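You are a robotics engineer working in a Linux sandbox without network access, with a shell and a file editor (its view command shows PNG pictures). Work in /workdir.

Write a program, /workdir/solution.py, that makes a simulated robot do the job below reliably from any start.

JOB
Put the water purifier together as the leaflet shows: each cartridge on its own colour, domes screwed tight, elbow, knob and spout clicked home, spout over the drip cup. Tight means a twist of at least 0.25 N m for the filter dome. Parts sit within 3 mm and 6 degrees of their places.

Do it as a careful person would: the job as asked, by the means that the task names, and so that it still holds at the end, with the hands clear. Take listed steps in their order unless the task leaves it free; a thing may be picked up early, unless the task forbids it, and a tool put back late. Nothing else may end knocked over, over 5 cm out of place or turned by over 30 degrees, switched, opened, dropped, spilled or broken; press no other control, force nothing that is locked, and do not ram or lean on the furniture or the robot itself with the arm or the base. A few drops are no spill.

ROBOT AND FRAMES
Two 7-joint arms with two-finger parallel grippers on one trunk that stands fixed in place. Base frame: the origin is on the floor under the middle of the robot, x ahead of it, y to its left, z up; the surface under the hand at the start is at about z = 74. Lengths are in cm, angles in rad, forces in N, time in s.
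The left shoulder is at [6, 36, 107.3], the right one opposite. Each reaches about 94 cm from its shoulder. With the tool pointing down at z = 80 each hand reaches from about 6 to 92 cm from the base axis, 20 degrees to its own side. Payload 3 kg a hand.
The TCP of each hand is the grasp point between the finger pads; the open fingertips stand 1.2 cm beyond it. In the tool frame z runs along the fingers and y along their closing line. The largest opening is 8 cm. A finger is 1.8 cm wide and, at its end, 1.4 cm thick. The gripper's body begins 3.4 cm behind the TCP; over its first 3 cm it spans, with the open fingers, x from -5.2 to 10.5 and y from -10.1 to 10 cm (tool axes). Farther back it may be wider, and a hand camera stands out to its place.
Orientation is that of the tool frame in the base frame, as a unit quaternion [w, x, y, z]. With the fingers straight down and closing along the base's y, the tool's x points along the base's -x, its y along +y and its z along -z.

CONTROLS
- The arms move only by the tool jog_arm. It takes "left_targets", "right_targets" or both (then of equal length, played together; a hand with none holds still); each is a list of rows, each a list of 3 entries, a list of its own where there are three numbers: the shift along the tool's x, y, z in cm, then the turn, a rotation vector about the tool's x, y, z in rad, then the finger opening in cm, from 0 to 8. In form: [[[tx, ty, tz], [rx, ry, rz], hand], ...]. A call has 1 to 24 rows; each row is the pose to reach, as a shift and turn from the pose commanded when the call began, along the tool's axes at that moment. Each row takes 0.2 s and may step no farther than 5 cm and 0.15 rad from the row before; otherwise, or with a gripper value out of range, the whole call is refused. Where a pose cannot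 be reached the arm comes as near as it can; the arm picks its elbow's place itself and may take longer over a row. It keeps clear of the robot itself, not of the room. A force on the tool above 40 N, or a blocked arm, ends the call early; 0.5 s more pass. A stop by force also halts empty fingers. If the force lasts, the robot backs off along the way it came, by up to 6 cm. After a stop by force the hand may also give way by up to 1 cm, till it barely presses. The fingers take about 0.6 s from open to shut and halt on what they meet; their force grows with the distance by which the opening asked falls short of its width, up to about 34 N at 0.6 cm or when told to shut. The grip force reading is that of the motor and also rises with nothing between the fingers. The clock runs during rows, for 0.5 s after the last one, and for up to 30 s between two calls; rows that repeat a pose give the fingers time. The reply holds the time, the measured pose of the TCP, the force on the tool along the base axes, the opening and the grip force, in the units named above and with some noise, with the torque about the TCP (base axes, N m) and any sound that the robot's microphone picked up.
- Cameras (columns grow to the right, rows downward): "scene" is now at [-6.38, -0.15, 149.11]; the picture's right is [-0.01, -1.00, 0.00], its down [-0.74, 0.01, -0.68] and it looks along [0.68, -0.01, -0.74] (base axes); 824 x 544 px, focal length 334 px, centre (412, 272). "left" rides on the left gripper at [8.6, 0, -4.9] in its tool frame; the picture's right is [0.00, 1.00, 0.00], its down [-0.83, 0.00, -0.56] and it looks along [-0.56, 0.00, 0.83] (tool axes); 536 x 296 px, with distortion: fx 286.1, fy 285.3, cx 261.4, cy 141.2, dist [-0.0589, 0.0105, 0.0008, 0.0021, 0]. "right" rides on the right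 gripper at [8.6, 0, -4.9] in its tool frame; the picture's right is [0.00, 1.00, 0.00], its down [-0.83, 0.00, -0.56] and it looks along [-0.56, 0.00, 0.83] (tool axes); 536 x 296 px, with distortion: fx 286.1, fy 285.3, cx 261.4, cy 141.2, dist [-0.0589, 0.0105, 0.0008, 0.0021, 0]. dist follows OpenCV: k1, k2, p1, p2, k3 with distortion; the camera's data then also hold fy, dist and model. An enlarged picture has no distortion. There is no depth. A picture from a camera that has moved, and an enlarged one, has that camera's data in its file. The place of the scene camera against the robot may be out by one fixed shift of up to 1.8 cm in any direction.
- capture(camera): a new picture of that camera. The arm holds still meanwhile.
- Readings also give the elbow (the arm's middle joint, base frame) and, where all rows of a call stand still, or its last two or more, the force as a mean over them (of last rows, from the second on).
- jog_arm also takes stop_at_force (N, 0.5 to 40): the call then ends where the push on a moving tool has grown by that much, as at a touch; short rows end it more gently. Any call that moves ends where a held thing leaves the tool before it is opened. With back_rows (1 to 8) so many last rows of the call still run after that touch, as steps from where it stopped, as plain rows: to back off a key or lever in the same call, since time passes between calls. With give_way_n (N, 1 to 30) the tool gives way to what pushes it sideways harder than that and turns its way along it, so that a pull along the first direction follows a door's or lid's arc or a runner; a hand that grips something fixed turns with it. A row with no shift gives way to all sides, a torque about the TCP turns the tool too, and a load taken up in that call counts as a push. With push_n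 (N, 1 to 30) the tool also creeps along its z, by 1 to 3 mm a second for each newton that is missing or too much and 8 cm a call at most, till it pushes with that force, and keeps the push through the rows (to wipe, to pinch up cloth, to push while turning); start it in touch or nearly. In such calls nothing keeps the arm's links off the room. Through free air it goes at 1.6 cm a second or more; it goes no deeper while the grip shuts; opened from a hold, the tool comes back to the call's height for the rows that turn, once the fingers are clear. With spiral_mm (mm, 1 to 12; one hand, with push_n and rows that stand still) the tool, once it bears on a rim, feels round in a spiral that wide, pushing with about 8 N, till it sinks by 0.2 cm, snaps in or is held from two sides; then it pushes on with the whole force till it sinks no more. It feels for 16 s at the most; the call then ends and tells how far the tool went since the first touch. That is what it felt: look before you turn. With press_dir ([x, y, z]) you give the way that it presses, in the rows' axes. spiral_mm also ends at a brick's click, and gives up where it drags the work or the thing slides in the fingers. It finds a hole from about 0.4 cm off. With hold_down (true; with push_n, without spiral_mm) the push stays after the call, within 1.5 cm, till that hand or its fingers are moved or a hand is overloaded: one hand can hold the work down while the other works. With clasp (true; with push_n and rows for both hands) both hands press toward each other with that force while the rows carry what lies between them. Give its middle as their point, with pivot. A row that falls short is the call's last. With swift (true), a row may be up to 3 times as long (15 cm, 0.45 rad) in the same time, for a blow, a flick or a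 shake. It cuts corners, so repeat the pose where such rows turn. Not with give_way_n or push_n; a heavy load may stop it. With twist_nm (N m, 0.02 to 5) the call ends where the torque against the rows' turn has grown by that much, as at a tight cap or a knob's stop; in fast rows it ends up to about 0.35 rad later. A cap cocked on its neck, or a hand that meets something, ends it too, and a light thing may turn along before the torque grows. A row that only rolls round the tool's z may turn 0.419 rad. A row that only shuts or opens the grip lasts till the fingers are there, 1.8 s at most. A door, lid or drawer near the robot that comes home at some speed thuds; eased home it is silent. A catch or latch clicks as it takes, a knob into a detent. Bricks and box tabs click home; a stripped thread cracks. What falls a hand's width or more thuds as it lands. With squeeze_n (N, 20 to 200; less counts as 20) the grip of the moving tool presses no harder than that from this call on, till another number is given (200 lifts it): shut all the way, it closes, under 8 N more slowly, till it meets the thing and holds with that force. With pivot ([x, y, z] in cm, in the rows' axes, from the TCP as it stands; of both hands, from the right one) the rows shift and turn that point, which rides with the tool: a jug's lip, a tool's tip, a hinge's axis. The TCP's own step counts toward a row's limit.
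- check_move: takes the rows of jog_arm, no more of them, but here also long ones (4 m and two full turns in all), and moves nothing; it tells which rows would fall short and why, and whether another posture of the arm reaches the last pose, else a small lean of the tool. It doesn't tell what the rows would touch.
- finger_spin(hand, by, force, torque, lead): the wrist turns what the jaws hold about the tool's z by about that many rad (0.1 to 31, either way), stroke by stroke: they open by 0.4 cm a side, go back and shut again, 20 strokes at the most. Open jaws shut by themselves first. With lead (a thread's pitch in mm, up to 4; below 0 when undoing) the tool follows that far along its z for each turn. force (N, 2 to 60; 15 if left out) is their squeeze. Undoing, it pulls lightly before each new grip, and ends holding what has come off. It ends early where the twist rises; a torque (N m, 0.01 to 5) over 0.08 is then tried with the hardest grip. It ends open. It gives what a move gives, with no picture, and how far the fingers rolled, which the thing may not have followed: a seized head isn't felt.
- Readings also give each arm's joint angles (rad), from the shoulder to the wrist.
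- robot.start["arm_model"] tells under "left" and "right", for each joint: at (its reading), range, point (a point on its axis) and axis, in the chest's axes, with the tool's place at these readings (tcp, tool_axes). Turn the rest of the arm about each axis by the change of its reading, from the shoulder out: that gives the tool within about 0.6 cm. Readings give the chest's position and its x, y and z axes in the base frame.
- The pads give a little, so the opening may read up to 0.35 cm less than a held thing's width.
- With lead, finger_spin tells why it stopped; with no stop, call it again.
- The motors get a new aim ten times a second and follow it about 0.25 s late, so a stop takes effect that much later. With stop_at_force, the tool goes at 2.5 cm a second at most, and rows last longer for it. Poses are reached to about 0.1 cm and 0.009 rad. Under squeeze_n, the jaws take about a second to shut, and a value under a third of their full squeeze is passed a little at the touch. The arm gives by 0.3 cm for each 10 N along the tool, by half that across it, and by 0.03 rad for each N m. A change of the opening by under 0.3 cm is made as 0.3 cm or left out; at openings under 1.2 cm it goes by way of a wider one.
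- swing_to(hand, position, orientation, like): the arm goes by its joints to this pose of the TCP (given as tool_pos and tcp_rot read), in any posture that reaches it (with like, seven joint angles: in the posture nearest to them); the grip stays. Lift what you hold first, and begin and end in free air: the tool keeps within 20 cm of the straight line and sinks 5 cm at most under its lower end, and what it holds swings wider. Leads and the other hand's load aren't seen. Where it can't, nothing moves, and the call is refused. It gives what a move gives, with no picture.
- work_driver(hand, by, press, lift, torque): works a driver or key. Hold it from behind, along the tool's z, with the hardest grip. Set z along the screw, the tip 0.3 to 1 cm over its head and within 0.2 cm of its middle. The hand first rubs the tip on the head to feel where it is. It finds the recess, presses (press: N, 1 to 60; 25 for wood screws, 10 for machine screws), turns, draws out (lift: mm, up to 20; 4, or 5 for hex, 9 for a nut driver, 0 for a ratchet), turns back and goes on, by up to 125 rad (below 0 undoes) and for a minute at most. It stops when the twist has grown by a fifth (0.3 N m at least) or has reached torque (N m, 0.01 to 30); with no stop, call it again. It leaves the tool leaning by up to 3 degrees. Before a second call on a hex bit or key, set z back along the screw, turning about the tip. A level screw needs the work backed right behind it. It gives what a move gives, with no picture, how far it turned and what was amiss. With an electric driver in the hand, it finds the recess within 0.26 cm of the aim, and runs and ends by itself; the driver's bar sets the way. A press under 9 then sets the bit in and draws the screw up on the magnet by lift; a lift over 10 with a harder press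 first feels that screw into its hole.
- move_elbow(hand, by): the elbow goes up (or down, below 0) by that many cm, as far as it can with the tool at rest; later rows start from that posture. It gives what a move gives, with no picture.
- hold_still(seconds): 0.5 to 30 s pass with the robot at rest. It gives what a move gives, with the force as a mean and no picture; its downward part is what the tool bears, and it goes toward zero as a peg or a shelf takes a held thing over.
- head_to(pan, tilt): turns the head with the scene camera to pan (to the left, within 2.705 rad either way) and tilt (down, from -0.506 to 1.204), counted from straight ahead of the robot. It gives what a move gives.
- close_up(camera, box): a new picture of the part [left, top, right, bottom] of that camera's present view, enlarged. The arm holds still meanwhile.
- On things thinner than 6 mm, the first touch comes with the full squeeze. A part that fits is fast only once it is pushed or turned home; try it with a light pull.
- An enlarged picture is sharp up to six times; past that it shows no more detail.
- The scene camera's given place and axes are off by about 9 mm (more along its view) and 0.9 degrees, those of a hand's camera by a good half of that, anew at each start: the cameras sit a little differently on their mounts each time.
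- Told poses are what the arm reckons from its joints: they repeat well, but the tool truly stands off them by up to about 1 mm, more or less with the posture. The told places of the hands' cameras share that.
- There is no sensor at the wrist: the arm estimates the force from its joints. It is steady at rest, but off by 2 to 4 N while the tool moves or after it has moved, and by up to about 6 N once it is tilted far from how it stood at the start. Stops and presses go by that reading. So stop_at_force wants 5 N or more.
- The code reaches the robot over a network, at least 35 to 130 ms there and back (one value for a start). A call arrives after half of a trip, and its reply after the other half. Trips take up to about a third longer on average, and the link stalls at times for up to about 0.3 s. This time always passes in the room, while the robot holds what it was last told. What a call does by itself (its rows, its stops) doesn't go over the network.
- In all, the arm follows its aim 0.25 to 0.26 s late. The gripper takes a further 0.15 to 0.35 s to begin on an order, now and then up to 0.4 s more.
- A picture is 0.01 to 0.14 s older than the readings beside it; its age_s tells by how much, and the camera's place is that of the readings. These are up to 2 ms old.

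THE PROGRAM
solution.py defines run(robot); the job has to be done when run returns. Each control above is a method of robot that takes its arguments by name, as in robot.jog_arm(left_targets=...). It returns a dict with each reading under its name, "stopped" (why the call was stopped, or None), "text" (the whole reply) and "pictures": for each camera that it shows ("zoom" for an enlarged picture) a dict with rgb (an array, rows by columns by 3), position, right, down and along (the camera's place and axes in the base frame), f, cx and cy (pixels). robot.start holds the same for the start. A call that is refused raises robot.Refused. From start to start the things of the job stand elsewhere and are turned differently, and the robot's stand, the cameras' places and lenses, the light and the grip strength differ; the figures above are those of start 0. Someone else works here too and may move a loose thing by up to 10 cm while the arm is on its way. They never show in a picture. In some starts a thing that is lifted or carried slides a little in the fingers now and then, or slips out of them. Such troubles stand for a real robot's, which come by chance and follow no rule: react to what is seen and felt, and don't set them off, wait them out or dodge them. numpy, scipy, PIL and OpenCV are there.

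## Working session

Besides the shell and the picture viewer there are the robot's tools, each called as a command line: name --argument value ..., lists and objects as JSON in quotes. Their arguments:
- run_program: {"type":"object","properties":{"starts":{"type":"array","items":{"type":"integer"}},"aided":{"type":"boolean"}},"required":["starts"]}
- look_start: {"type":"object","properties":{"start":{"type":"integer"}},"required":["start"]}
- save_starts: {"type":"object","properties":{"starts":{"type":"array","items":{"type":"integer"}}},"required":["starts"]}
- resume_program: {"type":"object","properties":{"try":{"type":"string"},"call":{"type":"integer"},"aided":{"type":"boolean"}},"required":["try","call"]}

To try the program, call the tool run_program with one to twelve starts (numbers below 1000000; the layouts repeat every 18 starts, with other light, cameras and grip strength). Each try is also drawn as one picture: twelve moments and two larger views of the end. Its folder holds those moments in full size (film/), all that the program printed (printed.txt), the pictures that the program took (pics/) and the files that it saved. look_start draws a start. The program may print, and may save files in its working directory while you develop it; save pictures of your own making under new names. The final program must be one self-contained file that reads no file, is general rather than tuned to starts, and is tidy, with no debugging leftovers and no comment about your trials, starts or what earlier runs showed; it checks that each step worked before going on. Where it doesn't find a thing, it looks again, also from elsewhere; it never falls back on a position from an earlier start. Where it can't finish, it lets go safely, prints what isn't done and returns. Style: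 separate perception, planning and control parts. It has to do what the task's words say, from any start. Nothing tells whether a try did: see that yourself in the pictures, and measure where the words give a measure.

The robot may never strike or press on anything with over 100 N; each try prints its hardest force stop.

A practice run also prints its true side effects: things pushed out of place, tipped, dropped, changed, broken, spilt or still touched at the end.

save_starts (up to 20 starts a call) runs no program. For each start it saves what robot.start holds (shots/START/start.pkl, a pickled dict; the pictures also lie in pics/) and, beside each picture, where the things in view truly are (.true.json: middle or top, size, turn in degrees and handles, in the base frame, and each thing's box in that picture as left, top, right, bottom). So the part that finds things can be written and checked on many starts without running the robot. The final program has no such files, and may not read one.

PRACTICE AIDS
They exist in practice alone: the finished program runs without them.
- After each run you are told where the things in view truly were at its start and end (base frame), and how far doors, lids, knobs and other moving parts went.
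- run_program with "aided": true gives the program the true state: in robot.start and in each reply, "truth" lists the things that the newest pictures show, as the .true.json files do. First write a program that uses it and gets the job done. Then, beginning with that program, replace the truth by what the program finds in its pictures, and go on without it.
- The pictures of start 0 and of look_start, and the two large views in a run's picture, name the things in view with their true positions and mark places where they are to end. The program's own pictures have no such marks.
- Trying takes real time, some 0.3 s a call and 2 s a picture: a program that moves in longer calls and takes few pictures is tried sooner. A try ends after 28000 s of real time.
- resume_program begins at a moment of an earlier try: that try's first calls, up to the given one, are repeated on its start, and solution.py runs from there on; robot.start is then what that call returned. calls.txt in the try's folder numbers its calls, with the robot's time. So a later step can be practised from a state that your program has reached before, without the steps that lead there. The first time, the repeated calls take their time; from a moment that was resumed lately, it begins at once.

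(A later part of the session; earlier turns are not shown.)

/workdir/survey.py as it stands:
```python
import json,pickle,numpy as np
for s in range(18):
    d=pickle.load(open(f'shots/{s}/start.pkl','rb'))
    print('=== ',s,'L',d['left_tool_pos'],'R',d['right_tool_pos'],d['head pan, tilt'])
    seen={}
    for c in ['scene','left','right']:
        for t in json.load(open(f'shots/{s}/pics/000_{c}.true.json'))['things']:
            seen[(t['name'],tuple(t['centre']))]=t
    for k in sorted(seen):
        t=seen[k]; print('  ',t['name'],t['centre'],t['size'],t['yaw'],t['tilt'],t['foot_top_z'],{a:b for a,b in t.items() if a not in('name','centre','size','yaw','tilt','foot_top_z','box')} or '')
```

View /workdir/runs/003_start0/film.png

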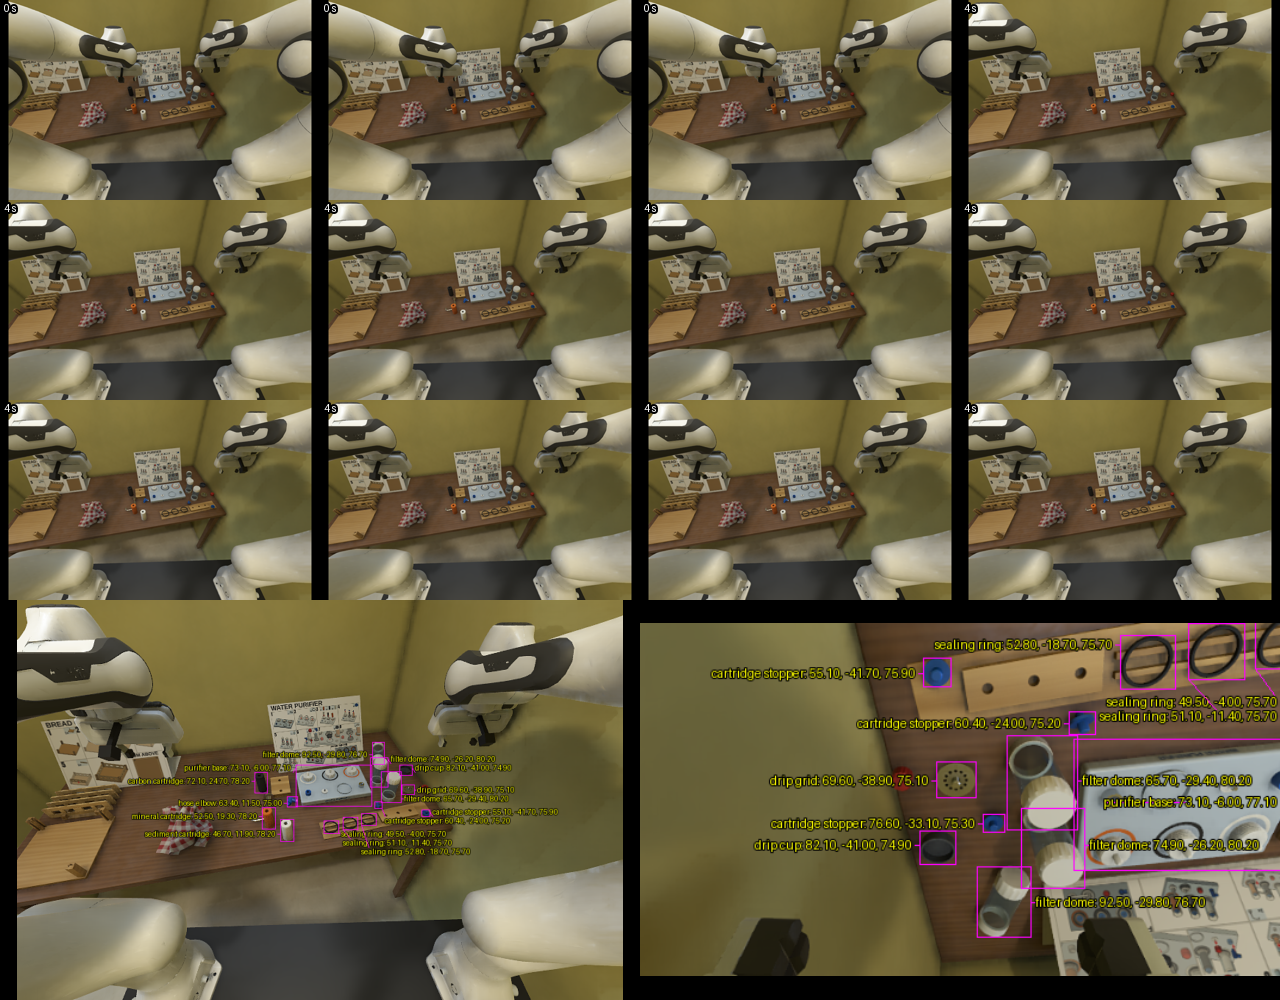

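View /workdir/runs/003_start0/pics/004_zoom.png

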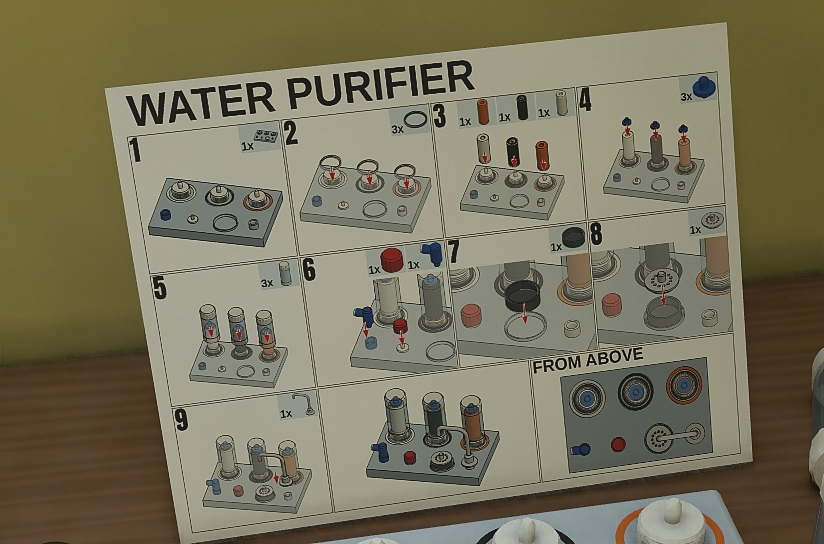

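View /workdir/runs/003_start0/pics/009_zoom.png

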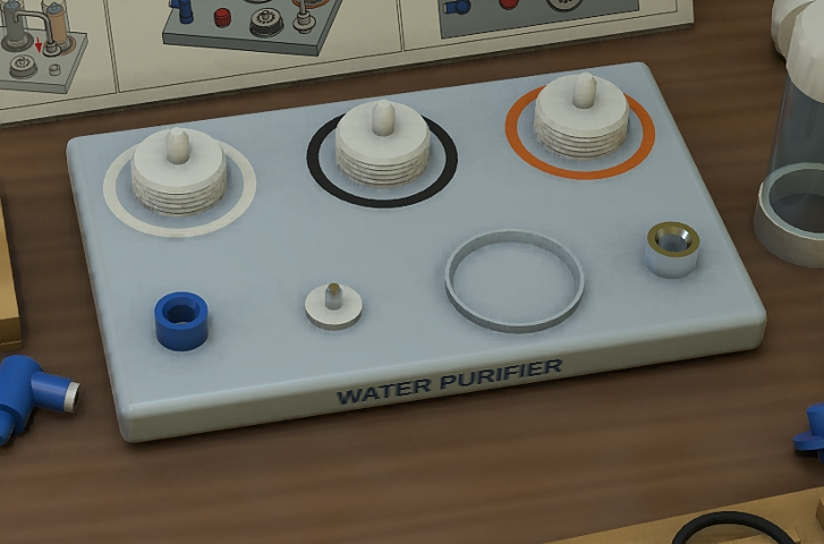

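View /workdir/runs/003_start0/pics/010_zoom.png

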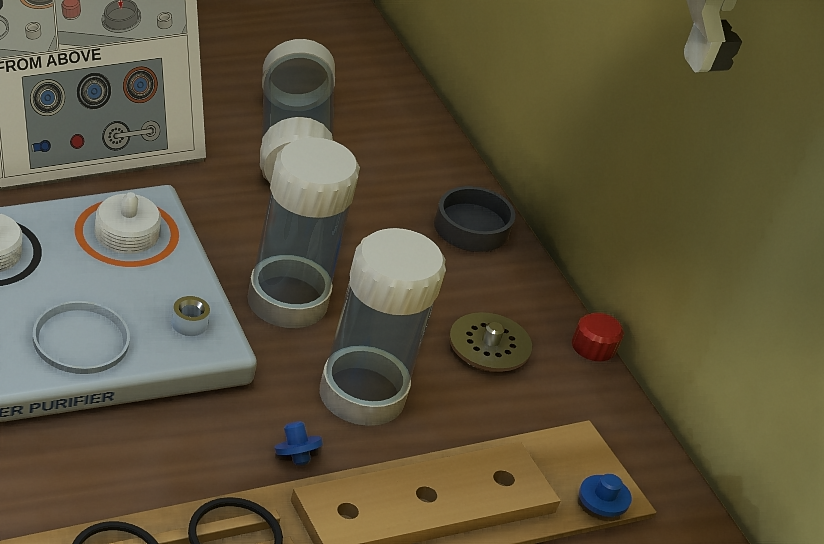

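View /workdir/runs/003_start0/pics/011_zoom.png

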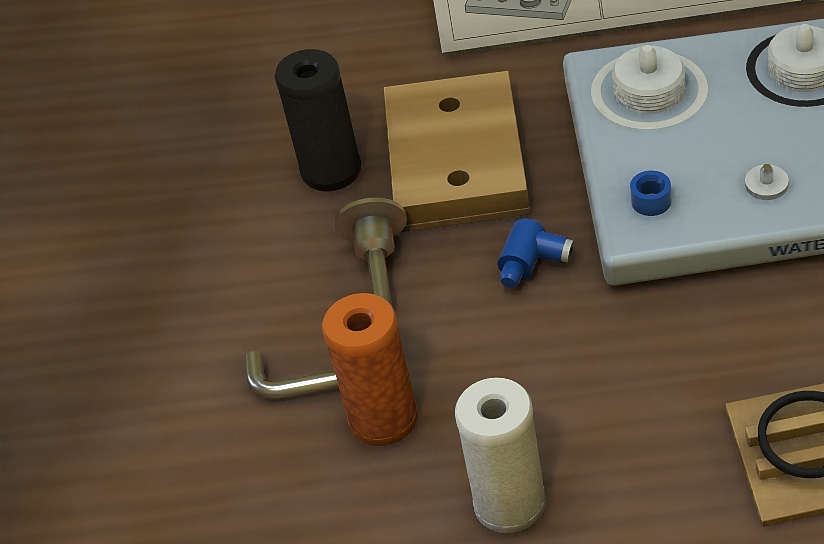

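View /workdir/runs/003_start0/pics/012_zoom.png

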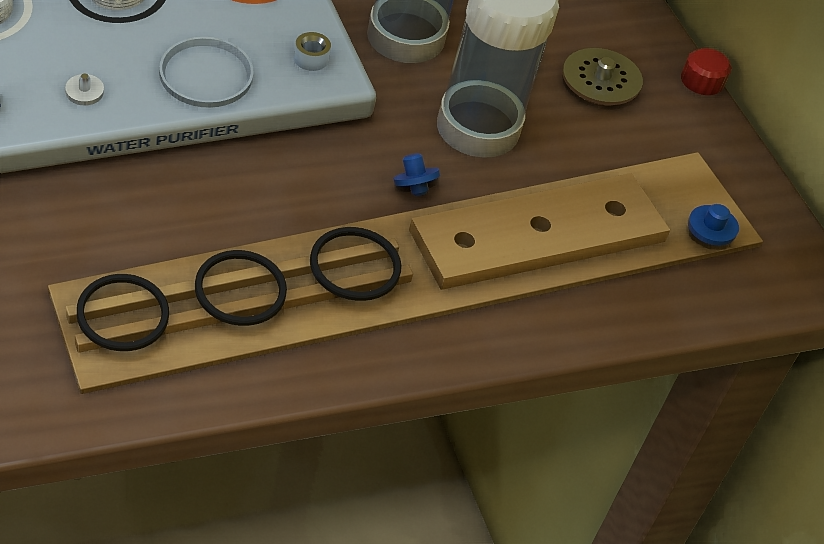

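```bash
cd /workdir; python3 -c "
from PIL import Image
ims=[Image.open(f'runs/003_start0/pics/00{i}_zoom.png') for i in (5,6,7,8)]
W=Image.new('RGB',(1648,1088))
for i,m in enumerate(ims): W.paste(m,((i%2)*824,(i//2)*544))
W.save('pics/leaf.png')
for k in range(2):
  W=Image.new('RGB',(3*660,3*440))
  for i in range(9):
    m=Image.open(f'shots/{k*9+i}/pics/000_scene.png').crop((250,100,660,380)).resize((660,440),Image.LANCZOS)
    W.paste(m,((i%3)*660,(i//3)*440))
  W.save(f'pics/all{k}.png')
"; python3 survey.py | tail -n +131 | grep -v "ring\|ment cart\|bon cart\|ral cart" | cut -c1-90 | sed 's/\[[0-9.]*, [0-9.]*, [0-9.]*\] \(-\?[0-9.]*\) \([0-9]*\) \[.*/ \1 \2/'
```

```text
   purifier base [57.2, -22.7, 77.1]  -96.0 0
===  8 L [47.97, 28.06, 109.69] R [40.5, -6.65, 108.39] [-0.016, 0.812]
   cartridge stopper [56.3, -9.2, 76.1]  -76.0 0
   cartridge stopper [61.7, -8.0, 75.3]  -166.0 0
   cartridge stopper [72.5, -29.5, 75.3]  68.0 0
   drip cup [89.6, -14.9, 74.9]  38.0 0
   drip grid [60.7, -33.9, 75.1]  -59.0 0
   filter dome [68.6, -19.3, 80.2]  -88.0 0
   filter dome [78.0, -18.2, 80.2]  -84.0 0
   filter dome [82.3, -29.1, 76.7]  144.0 91
   hose elbow [45.1, 19.8, 75.0]  86.0 90
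   purifier base [73.2, 3.8, 77.1]  -76.0 0
===  9 L [50.42, 27.0, 103.88] R [55.36, -13.58, 107.8] [-0.284, 0.801]
   cartridge stopper [43.2, -13.2, 75.3]  -49.0 0
   cartridge stopper [47.4, -22.3, 75.3]  122.0 0
   cartridge stopper [80.4, -34.6, 75.2]  -154.0 43
   drip cup [50.0, -39.4, 74.9]  89.0 0
   drip grid [57.9, -37.2, 75.1]  -78.0 0
   filter dome [67.0, -27.4, 76.7]  119.0 91
   filter dome [78.6, -25.7, 76.7]  -171.0 91
   filter dome [91.1, -23.9, 76.7]  153.0 91
   hose elbow [81.2, -6.1, 75.0]  86.0 90
   purifier base [65.1, -0.9, 77.1]  -83.0 0
===  10 L [51.22, 12.51, 99.55] R [55.33, -42.61, 109.3] [-0.291, 0.927]
   cartridge stopper [28.4, -38.9, 75.3]  35.0 0
   cartridge stopper [30.4, -23.6, 75.3]  -119.0 0
   cartridge stopper [39.2, -42.7, 75.9]  92.0 0
   drip cup [49.1, -51.9, 74.9]  70.0 0
   drip grid [60.3, -40.5, 75.1]  135.0 0
   filter dome [49.0, -42.8, 76.7]  82.0 91
   filter dome [62.2, -51.6, 76.7]  -54.0 91
   filter dome [75.7, -43.4, 76.7]  -21.0 91
   hose elbow [68.2, 14.4, 75.0]  69.0 90
   purifier base [59.5, -18.9, 77.1]  -90.0 0
===  11 L [47.88, 7.95, 103.76] R [46.91, -28.23, 104.28] [-0.218, 0.799]
   cartridge stopper [48.3, -9.6, 75.3]  44.0 0
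   cartridge stopper [52.7, -40.9, 75.8]  17.0 43
   cartridge stopper [75.4, -55.0, 75.3]  140.0 0
   drip cup [48.4, -51.8, 74.9]  -156.0 0
   drip grid [68.7, -50.5, 75.1]  -30.0 0
   filter dome [67.7, -42.0, 80.2]  -100.0 0
   filter dome [79.5, -47.8, 80.2]  -123.0 0
   filter dome [90.6, -52.2, 76.7]  8.0 91
   hose elbow [75.7, 11.9, 75.0]  83.0 90
   purifier base [72.8, -22.3, 77.1]  -100.0 0
===  12 L [54.49, 16.78, 107.35] R [58.59, -26.42, 98.74] [0.017, 0.911]
   cartridge stopper [35.5, -1.0, 75.3]  -77.0 0
   cartridge stopper [38.8, -19.0, 75.2]  33.0 127
   cartridge stopper [75.6, -35.7, 75.3]  134.0 0
   drip cup [64.6, -32.6, 74.9]  -156.0 0
   drip grid [57.8, -40.4, 75.1]  103.0 0
   filter dome [63.7, -24.1, 80.2]  -104.0 0
   filter dome [73.0, -25.9, 76.7]  9.0 91
   filter dome [82.8, -24.7, 76.7]  -155.0 91
   hose elbow [32.8, 14.2, 75.0]  56.0 90
   purifier base [59.7, -3.1, 77.1]  -75.0 0
===  13 L [54.75, 0.31, 106.13] R [37.89, -35.9, 102.6] [-0.525, 0.901]
   cartridge stopper [24.6, -38.3, 75.3]  180.0 0
   cartridge stopper [32.4, -53.5, 75.3]  -52.0 0
   cartridge stopper [38.6, -65.1, 75.3]  109.0 0
   curved spout [48.7, 5.0, 75.3]  -108.0 99
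   drip cup [44.1, -69.5, 74.9]  75.0 0
   filter dome [40.8, -53.3, 76.7]  -127.0 91
   filter dome [57.4, -58.6, 80.2]  -99.0 0
   filter dome [70.3, -61.0, 76.7]  -160.0 91
   hose elbow [49.4, -13.6, 75.0]  -63.0 90
   purifier base [50.2, -34.9, 77.1]  -105.0 0
===  14 L [55.34, 3.44, 100.76] R [48.41, -48.91, 104.12] [-0.585, 0.878]
   cartridge stopper [32.6, -16.6, 75.3]  -4.0 0
   cartridge stopper [44.8, -30.8, 75.2]  77.0 128
   cartridge stopper [63.0, -44.4, 75.3]  -166.0 0
   curved spout [72.6, 5.3, 76.4]  -18.0 86
   drip grid [36.0, -55.2, 75.1]  -99.0 0
   filter dome [44.0, -52.7, 76.7]  -31.0 91
   filter dome [54.7, -55.3, 76.7]  -161.0 91
   filter dome [71.7, -51.7, 76.7]  125.0 91
   hose elbow [56.0, 8.2, 75.0]  -36.0 90
   purifier base [60.3, -23.7, 77.1]  -92.0 0
===  15 L [40.58, 6.19, 105.68] R [45.47, -38.76, 108.3] [-0.356, 0.895]
   cartridge stopper [42.2, -42.6, 75.2]  45.0 43
   cartridge stopper [61.2, -48.7, 75.3]  155.0 0
   curved spout [64.7, 9.0, 75.6]  -44.0 83
   drip cup [46.9, -51.9, 74.9]  -88.0 0
   drip grid [36.1, -59.4, 75.1]  -92.0 0
   filter dome [52.3, -44.9, 80.2]  -95.0 0
   filter dome [53.6, -61.6, 76.7]  90.0 91
   filter dome [70.6, -56.2, 76.7]  -98.0 91
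   hose elbow [75.2, 5.1, 75.0]  -146.0 90
   purifier base [57.7, -25.3, 77.1]  -97.0 0
===  16 L [56.84, 13.68, 101.23] R [56.3, -41.28, 100.91] [-0.19, 0.827]
   cartridge stopper [44.1, -31.0, 75.3]  -57.0 0
   cartridge stopper [62.1, -51.6, 75.3]  148.0 0
   cartridge stopper [81.2, -25.9, 75.3]  -152.0 0
   drip cup [47.1, -51.0, 74.9]  -128.0 0
   drip grid [69.8, -51.9, 75.1]  -160.0 0
   filter dome [64.4, -37.3, 76.7]  89.0 91
   filter dome [76.4, -39.9, 76.7]  -11.0 91
   filter dome [89.8, -42.1, 76.7]  -119.0 91
   hose elbow [63.3, 1.4, 75.0]  27.0 90
   purifier base [65.0, -16.1, 77.1]  -88.0 0
===  17 L [40.94, 3.09, 108.05] R [52.16, -35.39, 107.49] [-0.307, 0.817]
   cartridge stopper [40.7, -38.3, 75.3]  122.0 0
   cartridge stopper [43.3, -33.2, 75.3]  175.0 0
   cartridge stopper [44.3, -8.2, 75.3]  26.0 0
   drip cup [59.9, -42.6, 74.9]  138.0 0
   drip grid [45.5, -55.6, 75.1]  149.0 0
   filter dome [68.8, -53.6, 76.7]  -54.0 91
   filter dome [71.8, -43.6, 76.7]  87.0 91
   filter dome [77.8, -55.6, 76.7]  -38.0 91
   hose elbow [52.7, 9.7, 75.0]  103.0 90
   purifier base [68.5, -20.9, 77.1]  -93.0 0
```

View /workdir/pics/leaf.png

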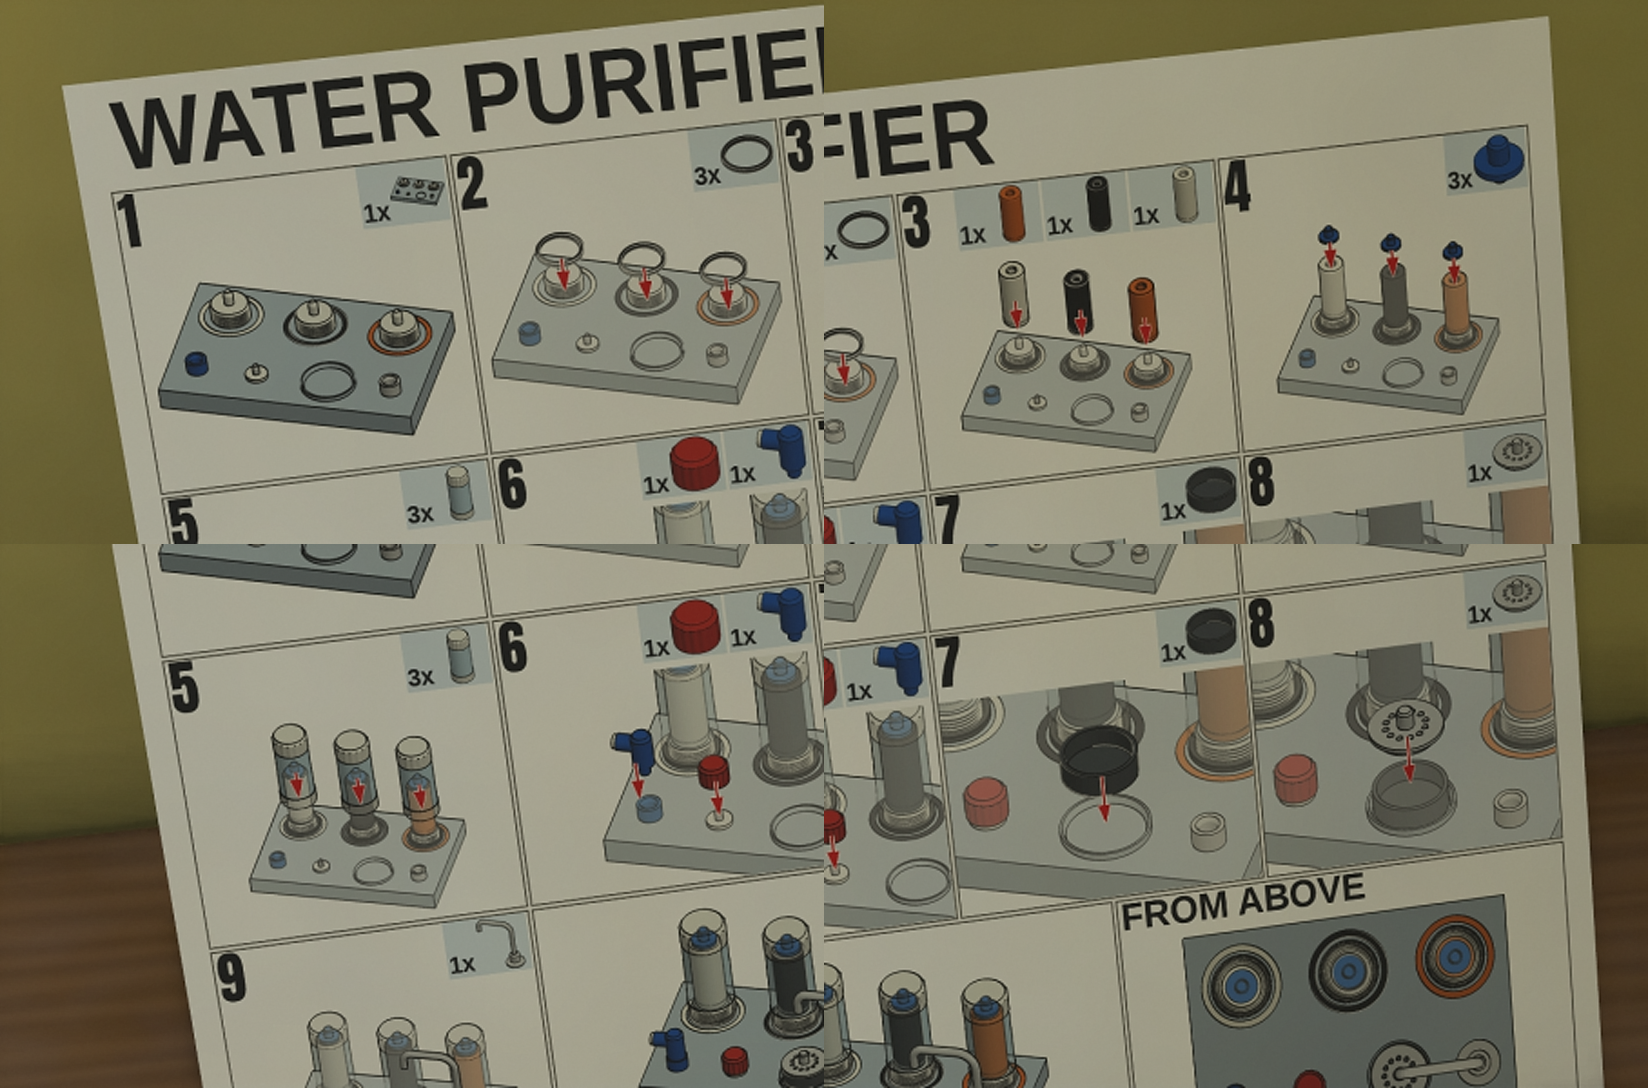

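View /workdir/pics/all0.png

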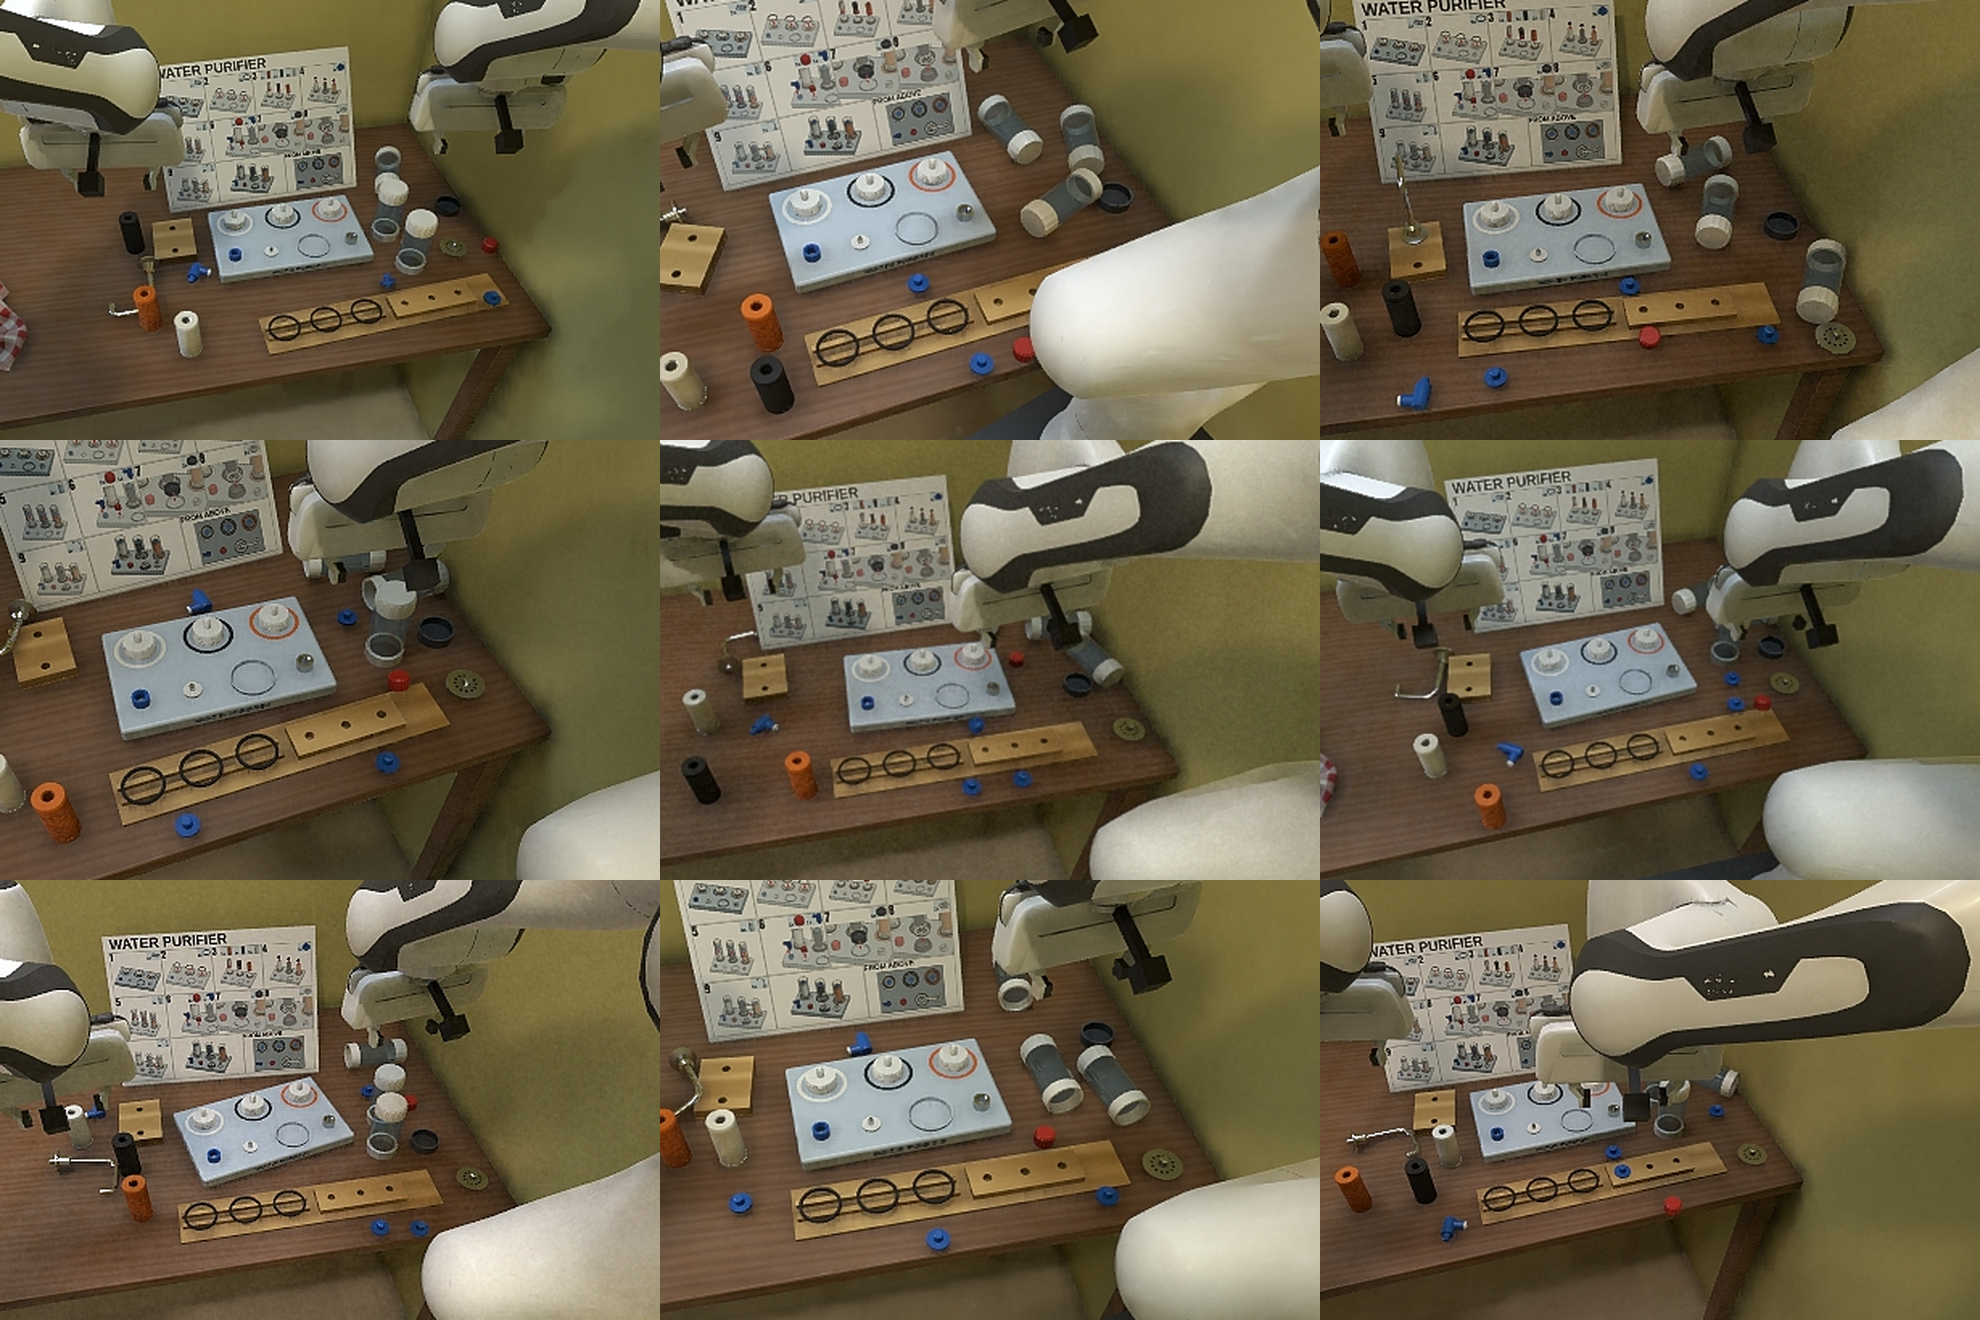

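View /workdir/pics/all1.png

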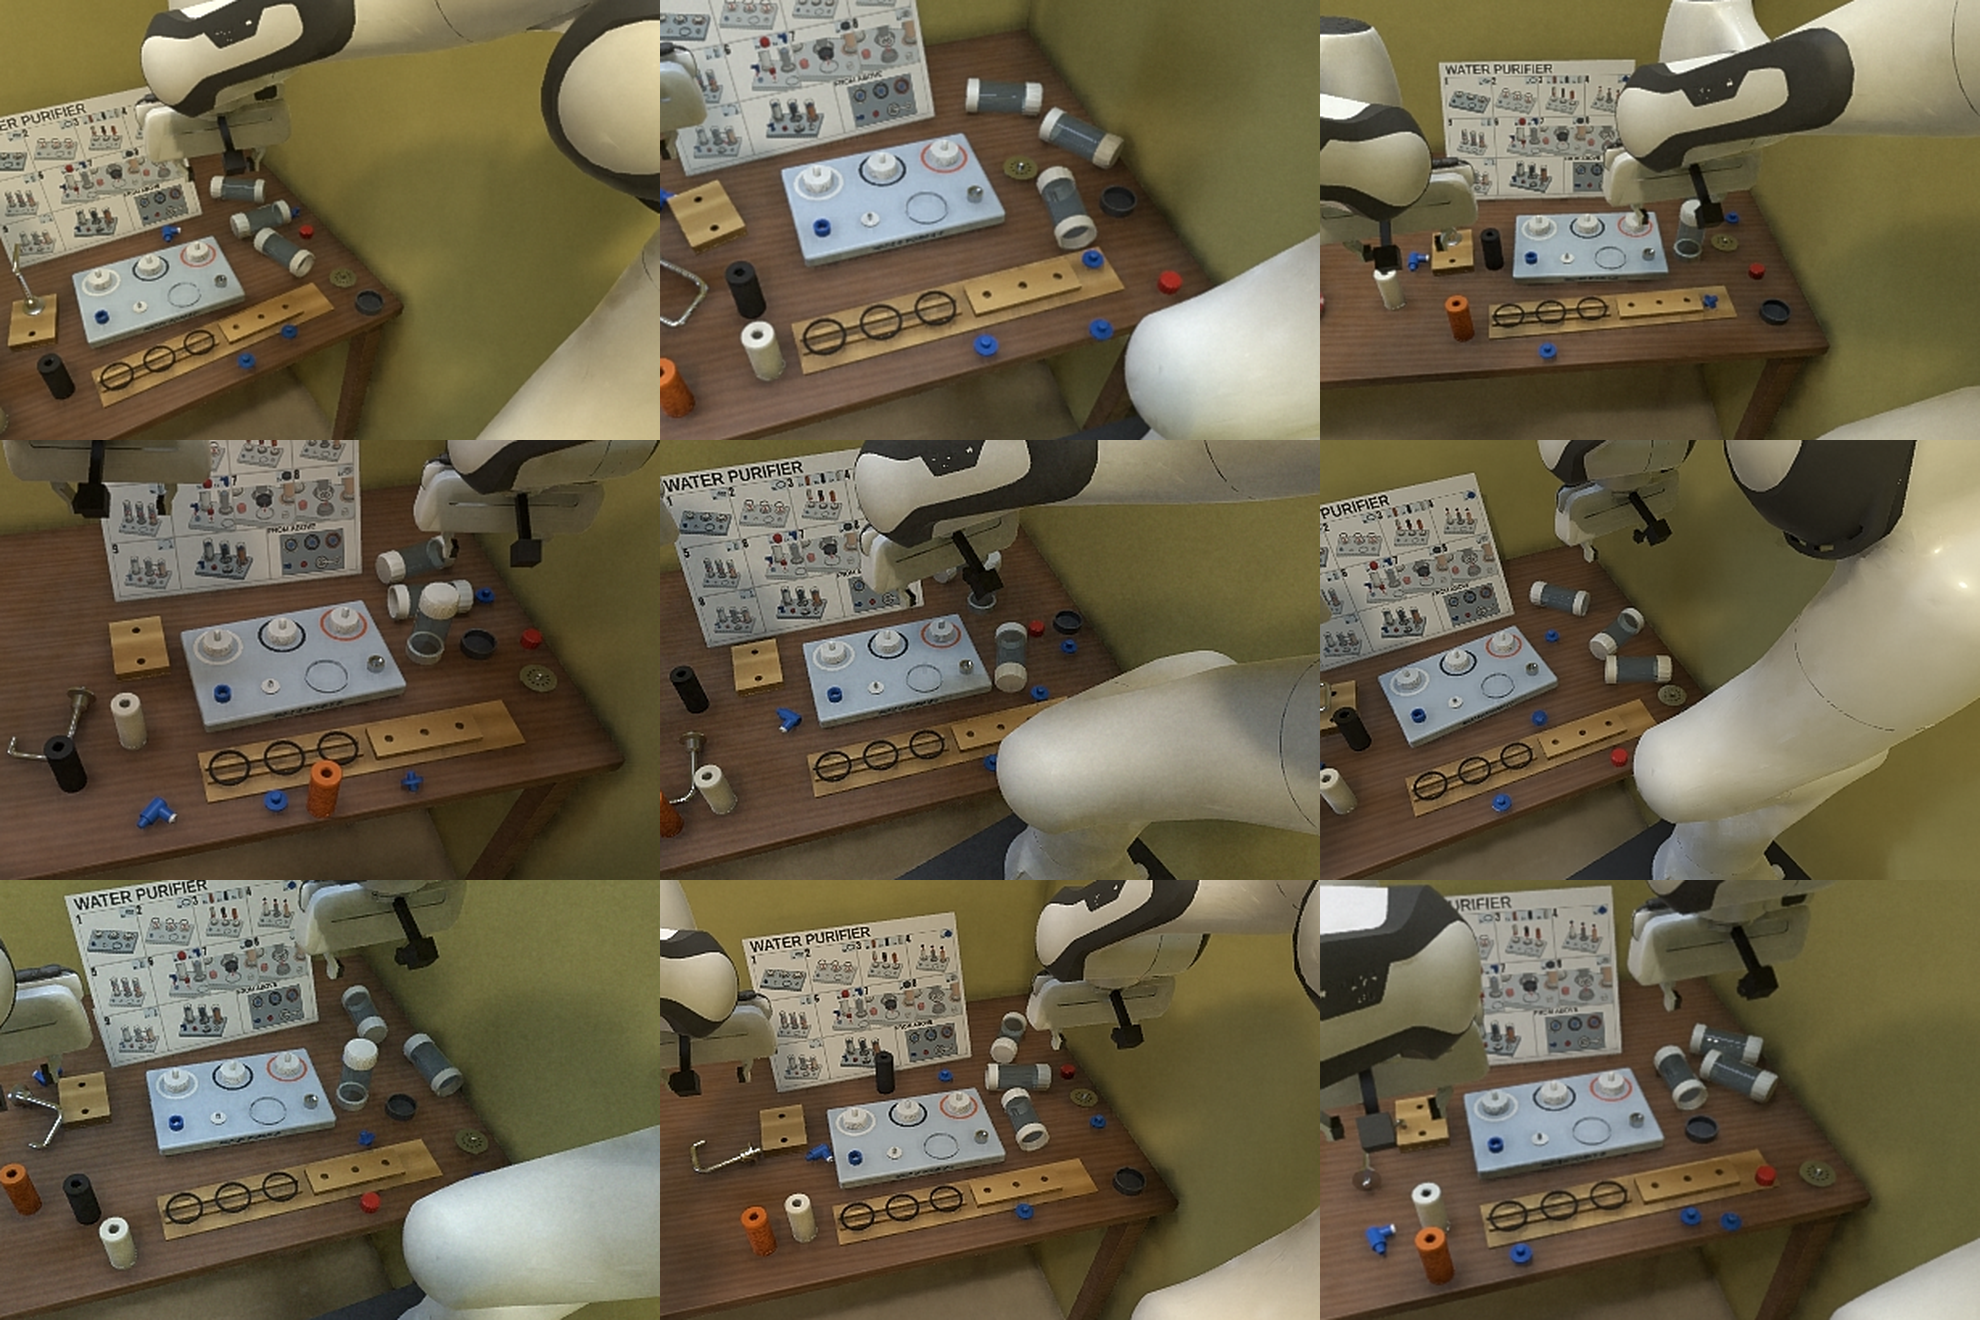

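```bash
mkdir -p /workdir/src /workdir/exp; cd /workdir; pip list 2>/dev/null | head -40; which gcc g++ cc
cat > exp/kin.py <<'E'
import numpy as np
from scipy.spatial.transform import Rotation as Rot
def unit(v):
    v=np.asarray(v,float); return v/np.linalg.norm(v,axis=-1,keepdims=True)
def pose(R=None,p=None):
    T=np.eye(4)
    if R is not None: T[:3,:3]=R
    if p is not None: T[:3,3]=p
    return T
def rv(v): return Rot.from_rotvec(v).as_matrix()
def quat2R(q): return Rot.from_quat([q[1],q[2],q[3],q[0]]).as_matrix()
def R2quat(R):
    x,y,z,w=Rot.from_matrix(R).as_quat(); return [float(w),float(x),float(y),float(z)]
def skew(a): return np.array([[0,-a[2],a[1]],[a[2],0,-a[0]],[-a[1],a[0],0.]])
class Arm:
    def __init__(s,m,chest):
        s.at=np.array(m['at']); s.lim=np.array(m['range']); s.pt=np.array(m['point'])+chest; s.ax=unit(m['axis'])
        s.T0=pose(Rot.from_matrix(np.array(m['tool_axes']).T).as_matrix(),np.array(m['tcp'])+chest)
    def links(s,q):
        T=np.eye(4); out=[]
        for i in range(7):
            R=rv(s.ax[i]*(q[i]-s.at[i])); T=T@pose(R,s.pt[i]-R@s.pt[i]); out.append(T)
        return out
    def fk(s,q): return s.links(q)[-1]@s.T0
    def jac(s,q):
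        L=s.links(q); T=L[-1]@s.T0; J=np.zeros((6,7))
        for i in range(7):
            a=L[i][:3,:3]@s.ax[i]; p=L[i][:3,:3]@s.pt[i]+L[i][:3,3]
            J[:3,i]=np.cross(a,T[:3,3]-p)/100; J[3:,i]=a
        return T,J
    def ik(s,T,q,n=100):
        q=np.array(q,float)
        for _ in range(n):
            F,J=s.jac(q); e=np.r_[(T[:3,3]-F[:3,3])/100,Rot.from_matrix(T[:3,:3]@F[:3,:3].T).as_rotvec()]
            if np.linalg.norm(e)<1e-5: return q
            d=J.T@np.linalg.solve(J@J.T+1e-4*np.eye(6),e); d*=min(1,0.2/np.abs(d).max())
            q=np.clip(q+d,s.lim[:,0]+.02,s.lim[:,1]-.02)
        return None
def tcp(r,h): return pose(quat2R(r[h+'_tcp_rot']),r[h+'_tool_pos'])
def down(yaw=0,lean=(0,0,0)): return rv(lean)@rv([0,0,yaw])@np.diag([-1.,1,-1])
E
python3 - <<'E'
import sys,pickle; sys.path.insert(0,'/workdir/exp')
from kin import *
np.set_printoptions(precision=3,suppress=True,linewidth=150)
d=pickle.load(open('/workdir/shots/0/start.pkl','rb'))
for h in('left','right'):
    A=Arm(d['arm_model'][h],np.array(d['chest position']))
    L=A.links(np.zeros(7))
    for i in range(7): print(h,i,L[i][:3,:3]@A.ax[i],L[i][:3,:3]@A.pt[i]+L[i][:3,3])
    print(A.fk(np.zeros(7)))
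    print([round(float(np.linalg.norm(A.fk(e[h+'_joint angles'])[:3,3]-e[h+'_tool_pos'])),2) for e in [pickle.load(open(f'/workdir/shots/{s}/start.pkl','rb')) for s in range(18)]])
E
cat > solution.py <<'E'
import sys,os,time,pickle
print(os.getcwd(),os.path.exists('/workdir/exp/kin.py'),os.cpu_count())
E
cat exp/kin.py >> solution.py; cat >> solution.py <<'E'
np.set_printoptions(precision=3,suppress=True,linewidth=150)
def run(robot):
    s=robot.start
    A={h:Arm(s['arm_model'][h],np.array(s['chest position'])) for h in('left','right')}
    st={'r':s}; log=[]
    def swing(h,T,like=None):
        q=A[h].ik(T,st['r'][h+'_joint angles'] if like is None else like)
        t=time.time(); c=st['r']['clock']
        try: r=robot.swing_to(hand=h,position=[float(x) for x in T[:3,3]],orientation=R2quat(T[:3,:3]),like=[float(x) for x in q])
        except robot.Refused as e: print('refused',e); return
        st['r']=r
        F=tcp(r,h); print('swing',h,'dt',round(r['clock']-c,1),'real',round(time.time()-t,1),'dq',np.array(r[h+'_joint angles'])-q,'err',F[:3,3]-T[:3,3],Rot.from_matrix(F[:3,:3]@T[:3,:3].T).as_rotvec(),r['stopped'])
        return r
    def jog(h,T):
        F=tcp(st['r'],h); D=np.linalg.inv(F)@T; w=Rot.from_matrix(D[:3,:3]).as_rotvec()
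        n=int(max(np.linalg.norm(D[:3,3])/4,np.linalg.norm(w)/.14))+1
        q0=np.array(st['r'][h+'_joint angles']); q=q0
        for i in range(n): q=A[h].ik(F@pose(rv(w*(i+1)/n),D[:3,3]*(i+1)/n),q)
        t=time.time(); c=st['r']['clock']
        r=robot.jog_arm(**{h+'_targets':[[list(D[:3,3]*(i+1)/n),list(w*(i+1)/n),8] for i in range(n)]}); st['r']=r
        F=tcp(r,h); print('jog',h,n,'dt',round(r['clock']-c,1),'real',round(time.time()-t,1),'q',np.array(r[h+'_joint angles']),'dq',np.array(r[h+'_joint angles'])-q,'err',F[:3,3]-T[:3,3],Rot.from_matrix(F[:3,:3]@T[:3,:3].T).as_rotvec(),r['stopped'])
        log.append((h,q0,np.array(r[h+'_joint angles']),n))
        return r
    r=swing('left',pose(down(),[40,45,115])); print(r['text'])
    r=swing('right',pose(down(),[45,-20,110]))
    r=swing('right',pose(down(),[45,-20,112]),like=[-0.5,-0.3,0.8,2.3,0,1.1,0.3])
    for T in (pose(down(),[45,-20,105]),pose(down(),[60,-20,105]),pose(down(),[60,0,105]),pose(down(1.),[60,0,105]),pose(down(-1.),[60,0,105]),pose(down(0,(0,-.7,0)),[60,0,105]),pose(down(0,(.7,0,0)),[60,0,105]),pose(down(0,(-.7,0,0)),[60,0,105]),pose(down(),[45,-20,105])):
        r=jog('right',T)
    print(r['text'])
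    for k in range(3):
        r=robot.hold_still(seconds=0.5); print(r['right_tool_pos'],r['right_tcp_rot'],r['right_ft_force'],r['right_joint angles'])
    t=time.time(); r=robot.capture(camera='right'); print(time.time()-t, r.keys(), r['text'])
    t=time.time(); r=robot.close_up(camera='right',box=[200,100,300,200]); print(time.time()-t, r.keys(), r['text'],{k:(v if k!='rgb' else v.shape) for k,v in r['pictures']['zoom'].items()})
    r=robot.check_move(right_targets=[[[-60,0,0],[0,0,0],8]]); print(r)
    r=robot.check_move(right_targets=[[[0,0,0],[0,0,3],8]]); print(r)
    print(robot.head_to(pan=-0.3,tilt=0.9)['text'])
    r=robot.capture(camera='scene');print({k:(v if k!='rgb' else v.shape) for k,v in r['pictures']['scene'].items()})
    pickle.dump(log,open('log.pkl','wb'))
E
```

```text
left 0 [ 0.  0. -1.] [  5.99  36.01 107.29]
left 1 [-0.  1.  0.] [  5.99  36.01 107.29]
left 2 [ 0.  0. -1.] [  5.988  36.01  138.887]
left 3 [-0.  1.  0.] [ 14.241  36.01  138.891]
left 4 [ 0.  0. -1.] [  5.987  36.008 177.282]
left 5 [0. 1. 0.] [  5.987  36.008 177.282]
left 6 [ 0.  0. -1.] [ -2.816  36.01  187.983]
[[  1.      0.     -0.     -2.824]
 [ -0.      1.     -0.     36.009]
 [  0.      0.      1.    197.983]
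 [  0.      0.      0.      1.   ]]
[0.03, 0.07, 0.07, 0.09, 0.08, 0.03, 0.05, 0.05, 0.06, 0.06, 0.06, 0.06, 0.04, 0.04, 0.06, 0.05, 0.03, 0.06]
right 0 [0. 0. 1.] [  5.99 -35.99 107.29]
right 1 [-0.  1.  0.] [  5.99 -35.99 107.29]
right 2 [0. 0. 1.] [  5.992 -35.988 138.889]
right 3 [-0.  1.  0.] [ 14.242 -35.991 138.892]
right 4 [ 0. -0.  1.] [  6.002 -35.989 177.293]
right 5 [-0.  1.  0.] [  6.002 -35.989 177.293]
right 6 [ 0. -0.  1.] [ -2.801 -35.992 187.994]
[[  1.     -0.      0.     -2.799]
 [  0.      1.     -0.    -35.996]
 [ -0.      0.      1.    197.994]
 [  0.      0.      0.      1.   ]]
[0.08, 0.06, 0.07, 0.04, 0.01, 0.07, 0.1, 0.05, 0.09, 0.1, 0.05, 0.06, 0.13, 0.07, 0.09, 0.07, 0.08, 0.01]which: no gcc in (/usr/local/sbin:/usr/local/bin:/usr/sbin:/usr/bin:/sbin:/bin)
which: no g++ in (/usr/local/sbin:/usr/local/bin:/usr/sbin:/usr/bin:/sbin:/bin)
which: no cc in (/usr/local/sbin:/usr/local/bin:/usr/sbin:/usr/bin:/sbin:/bin)
```

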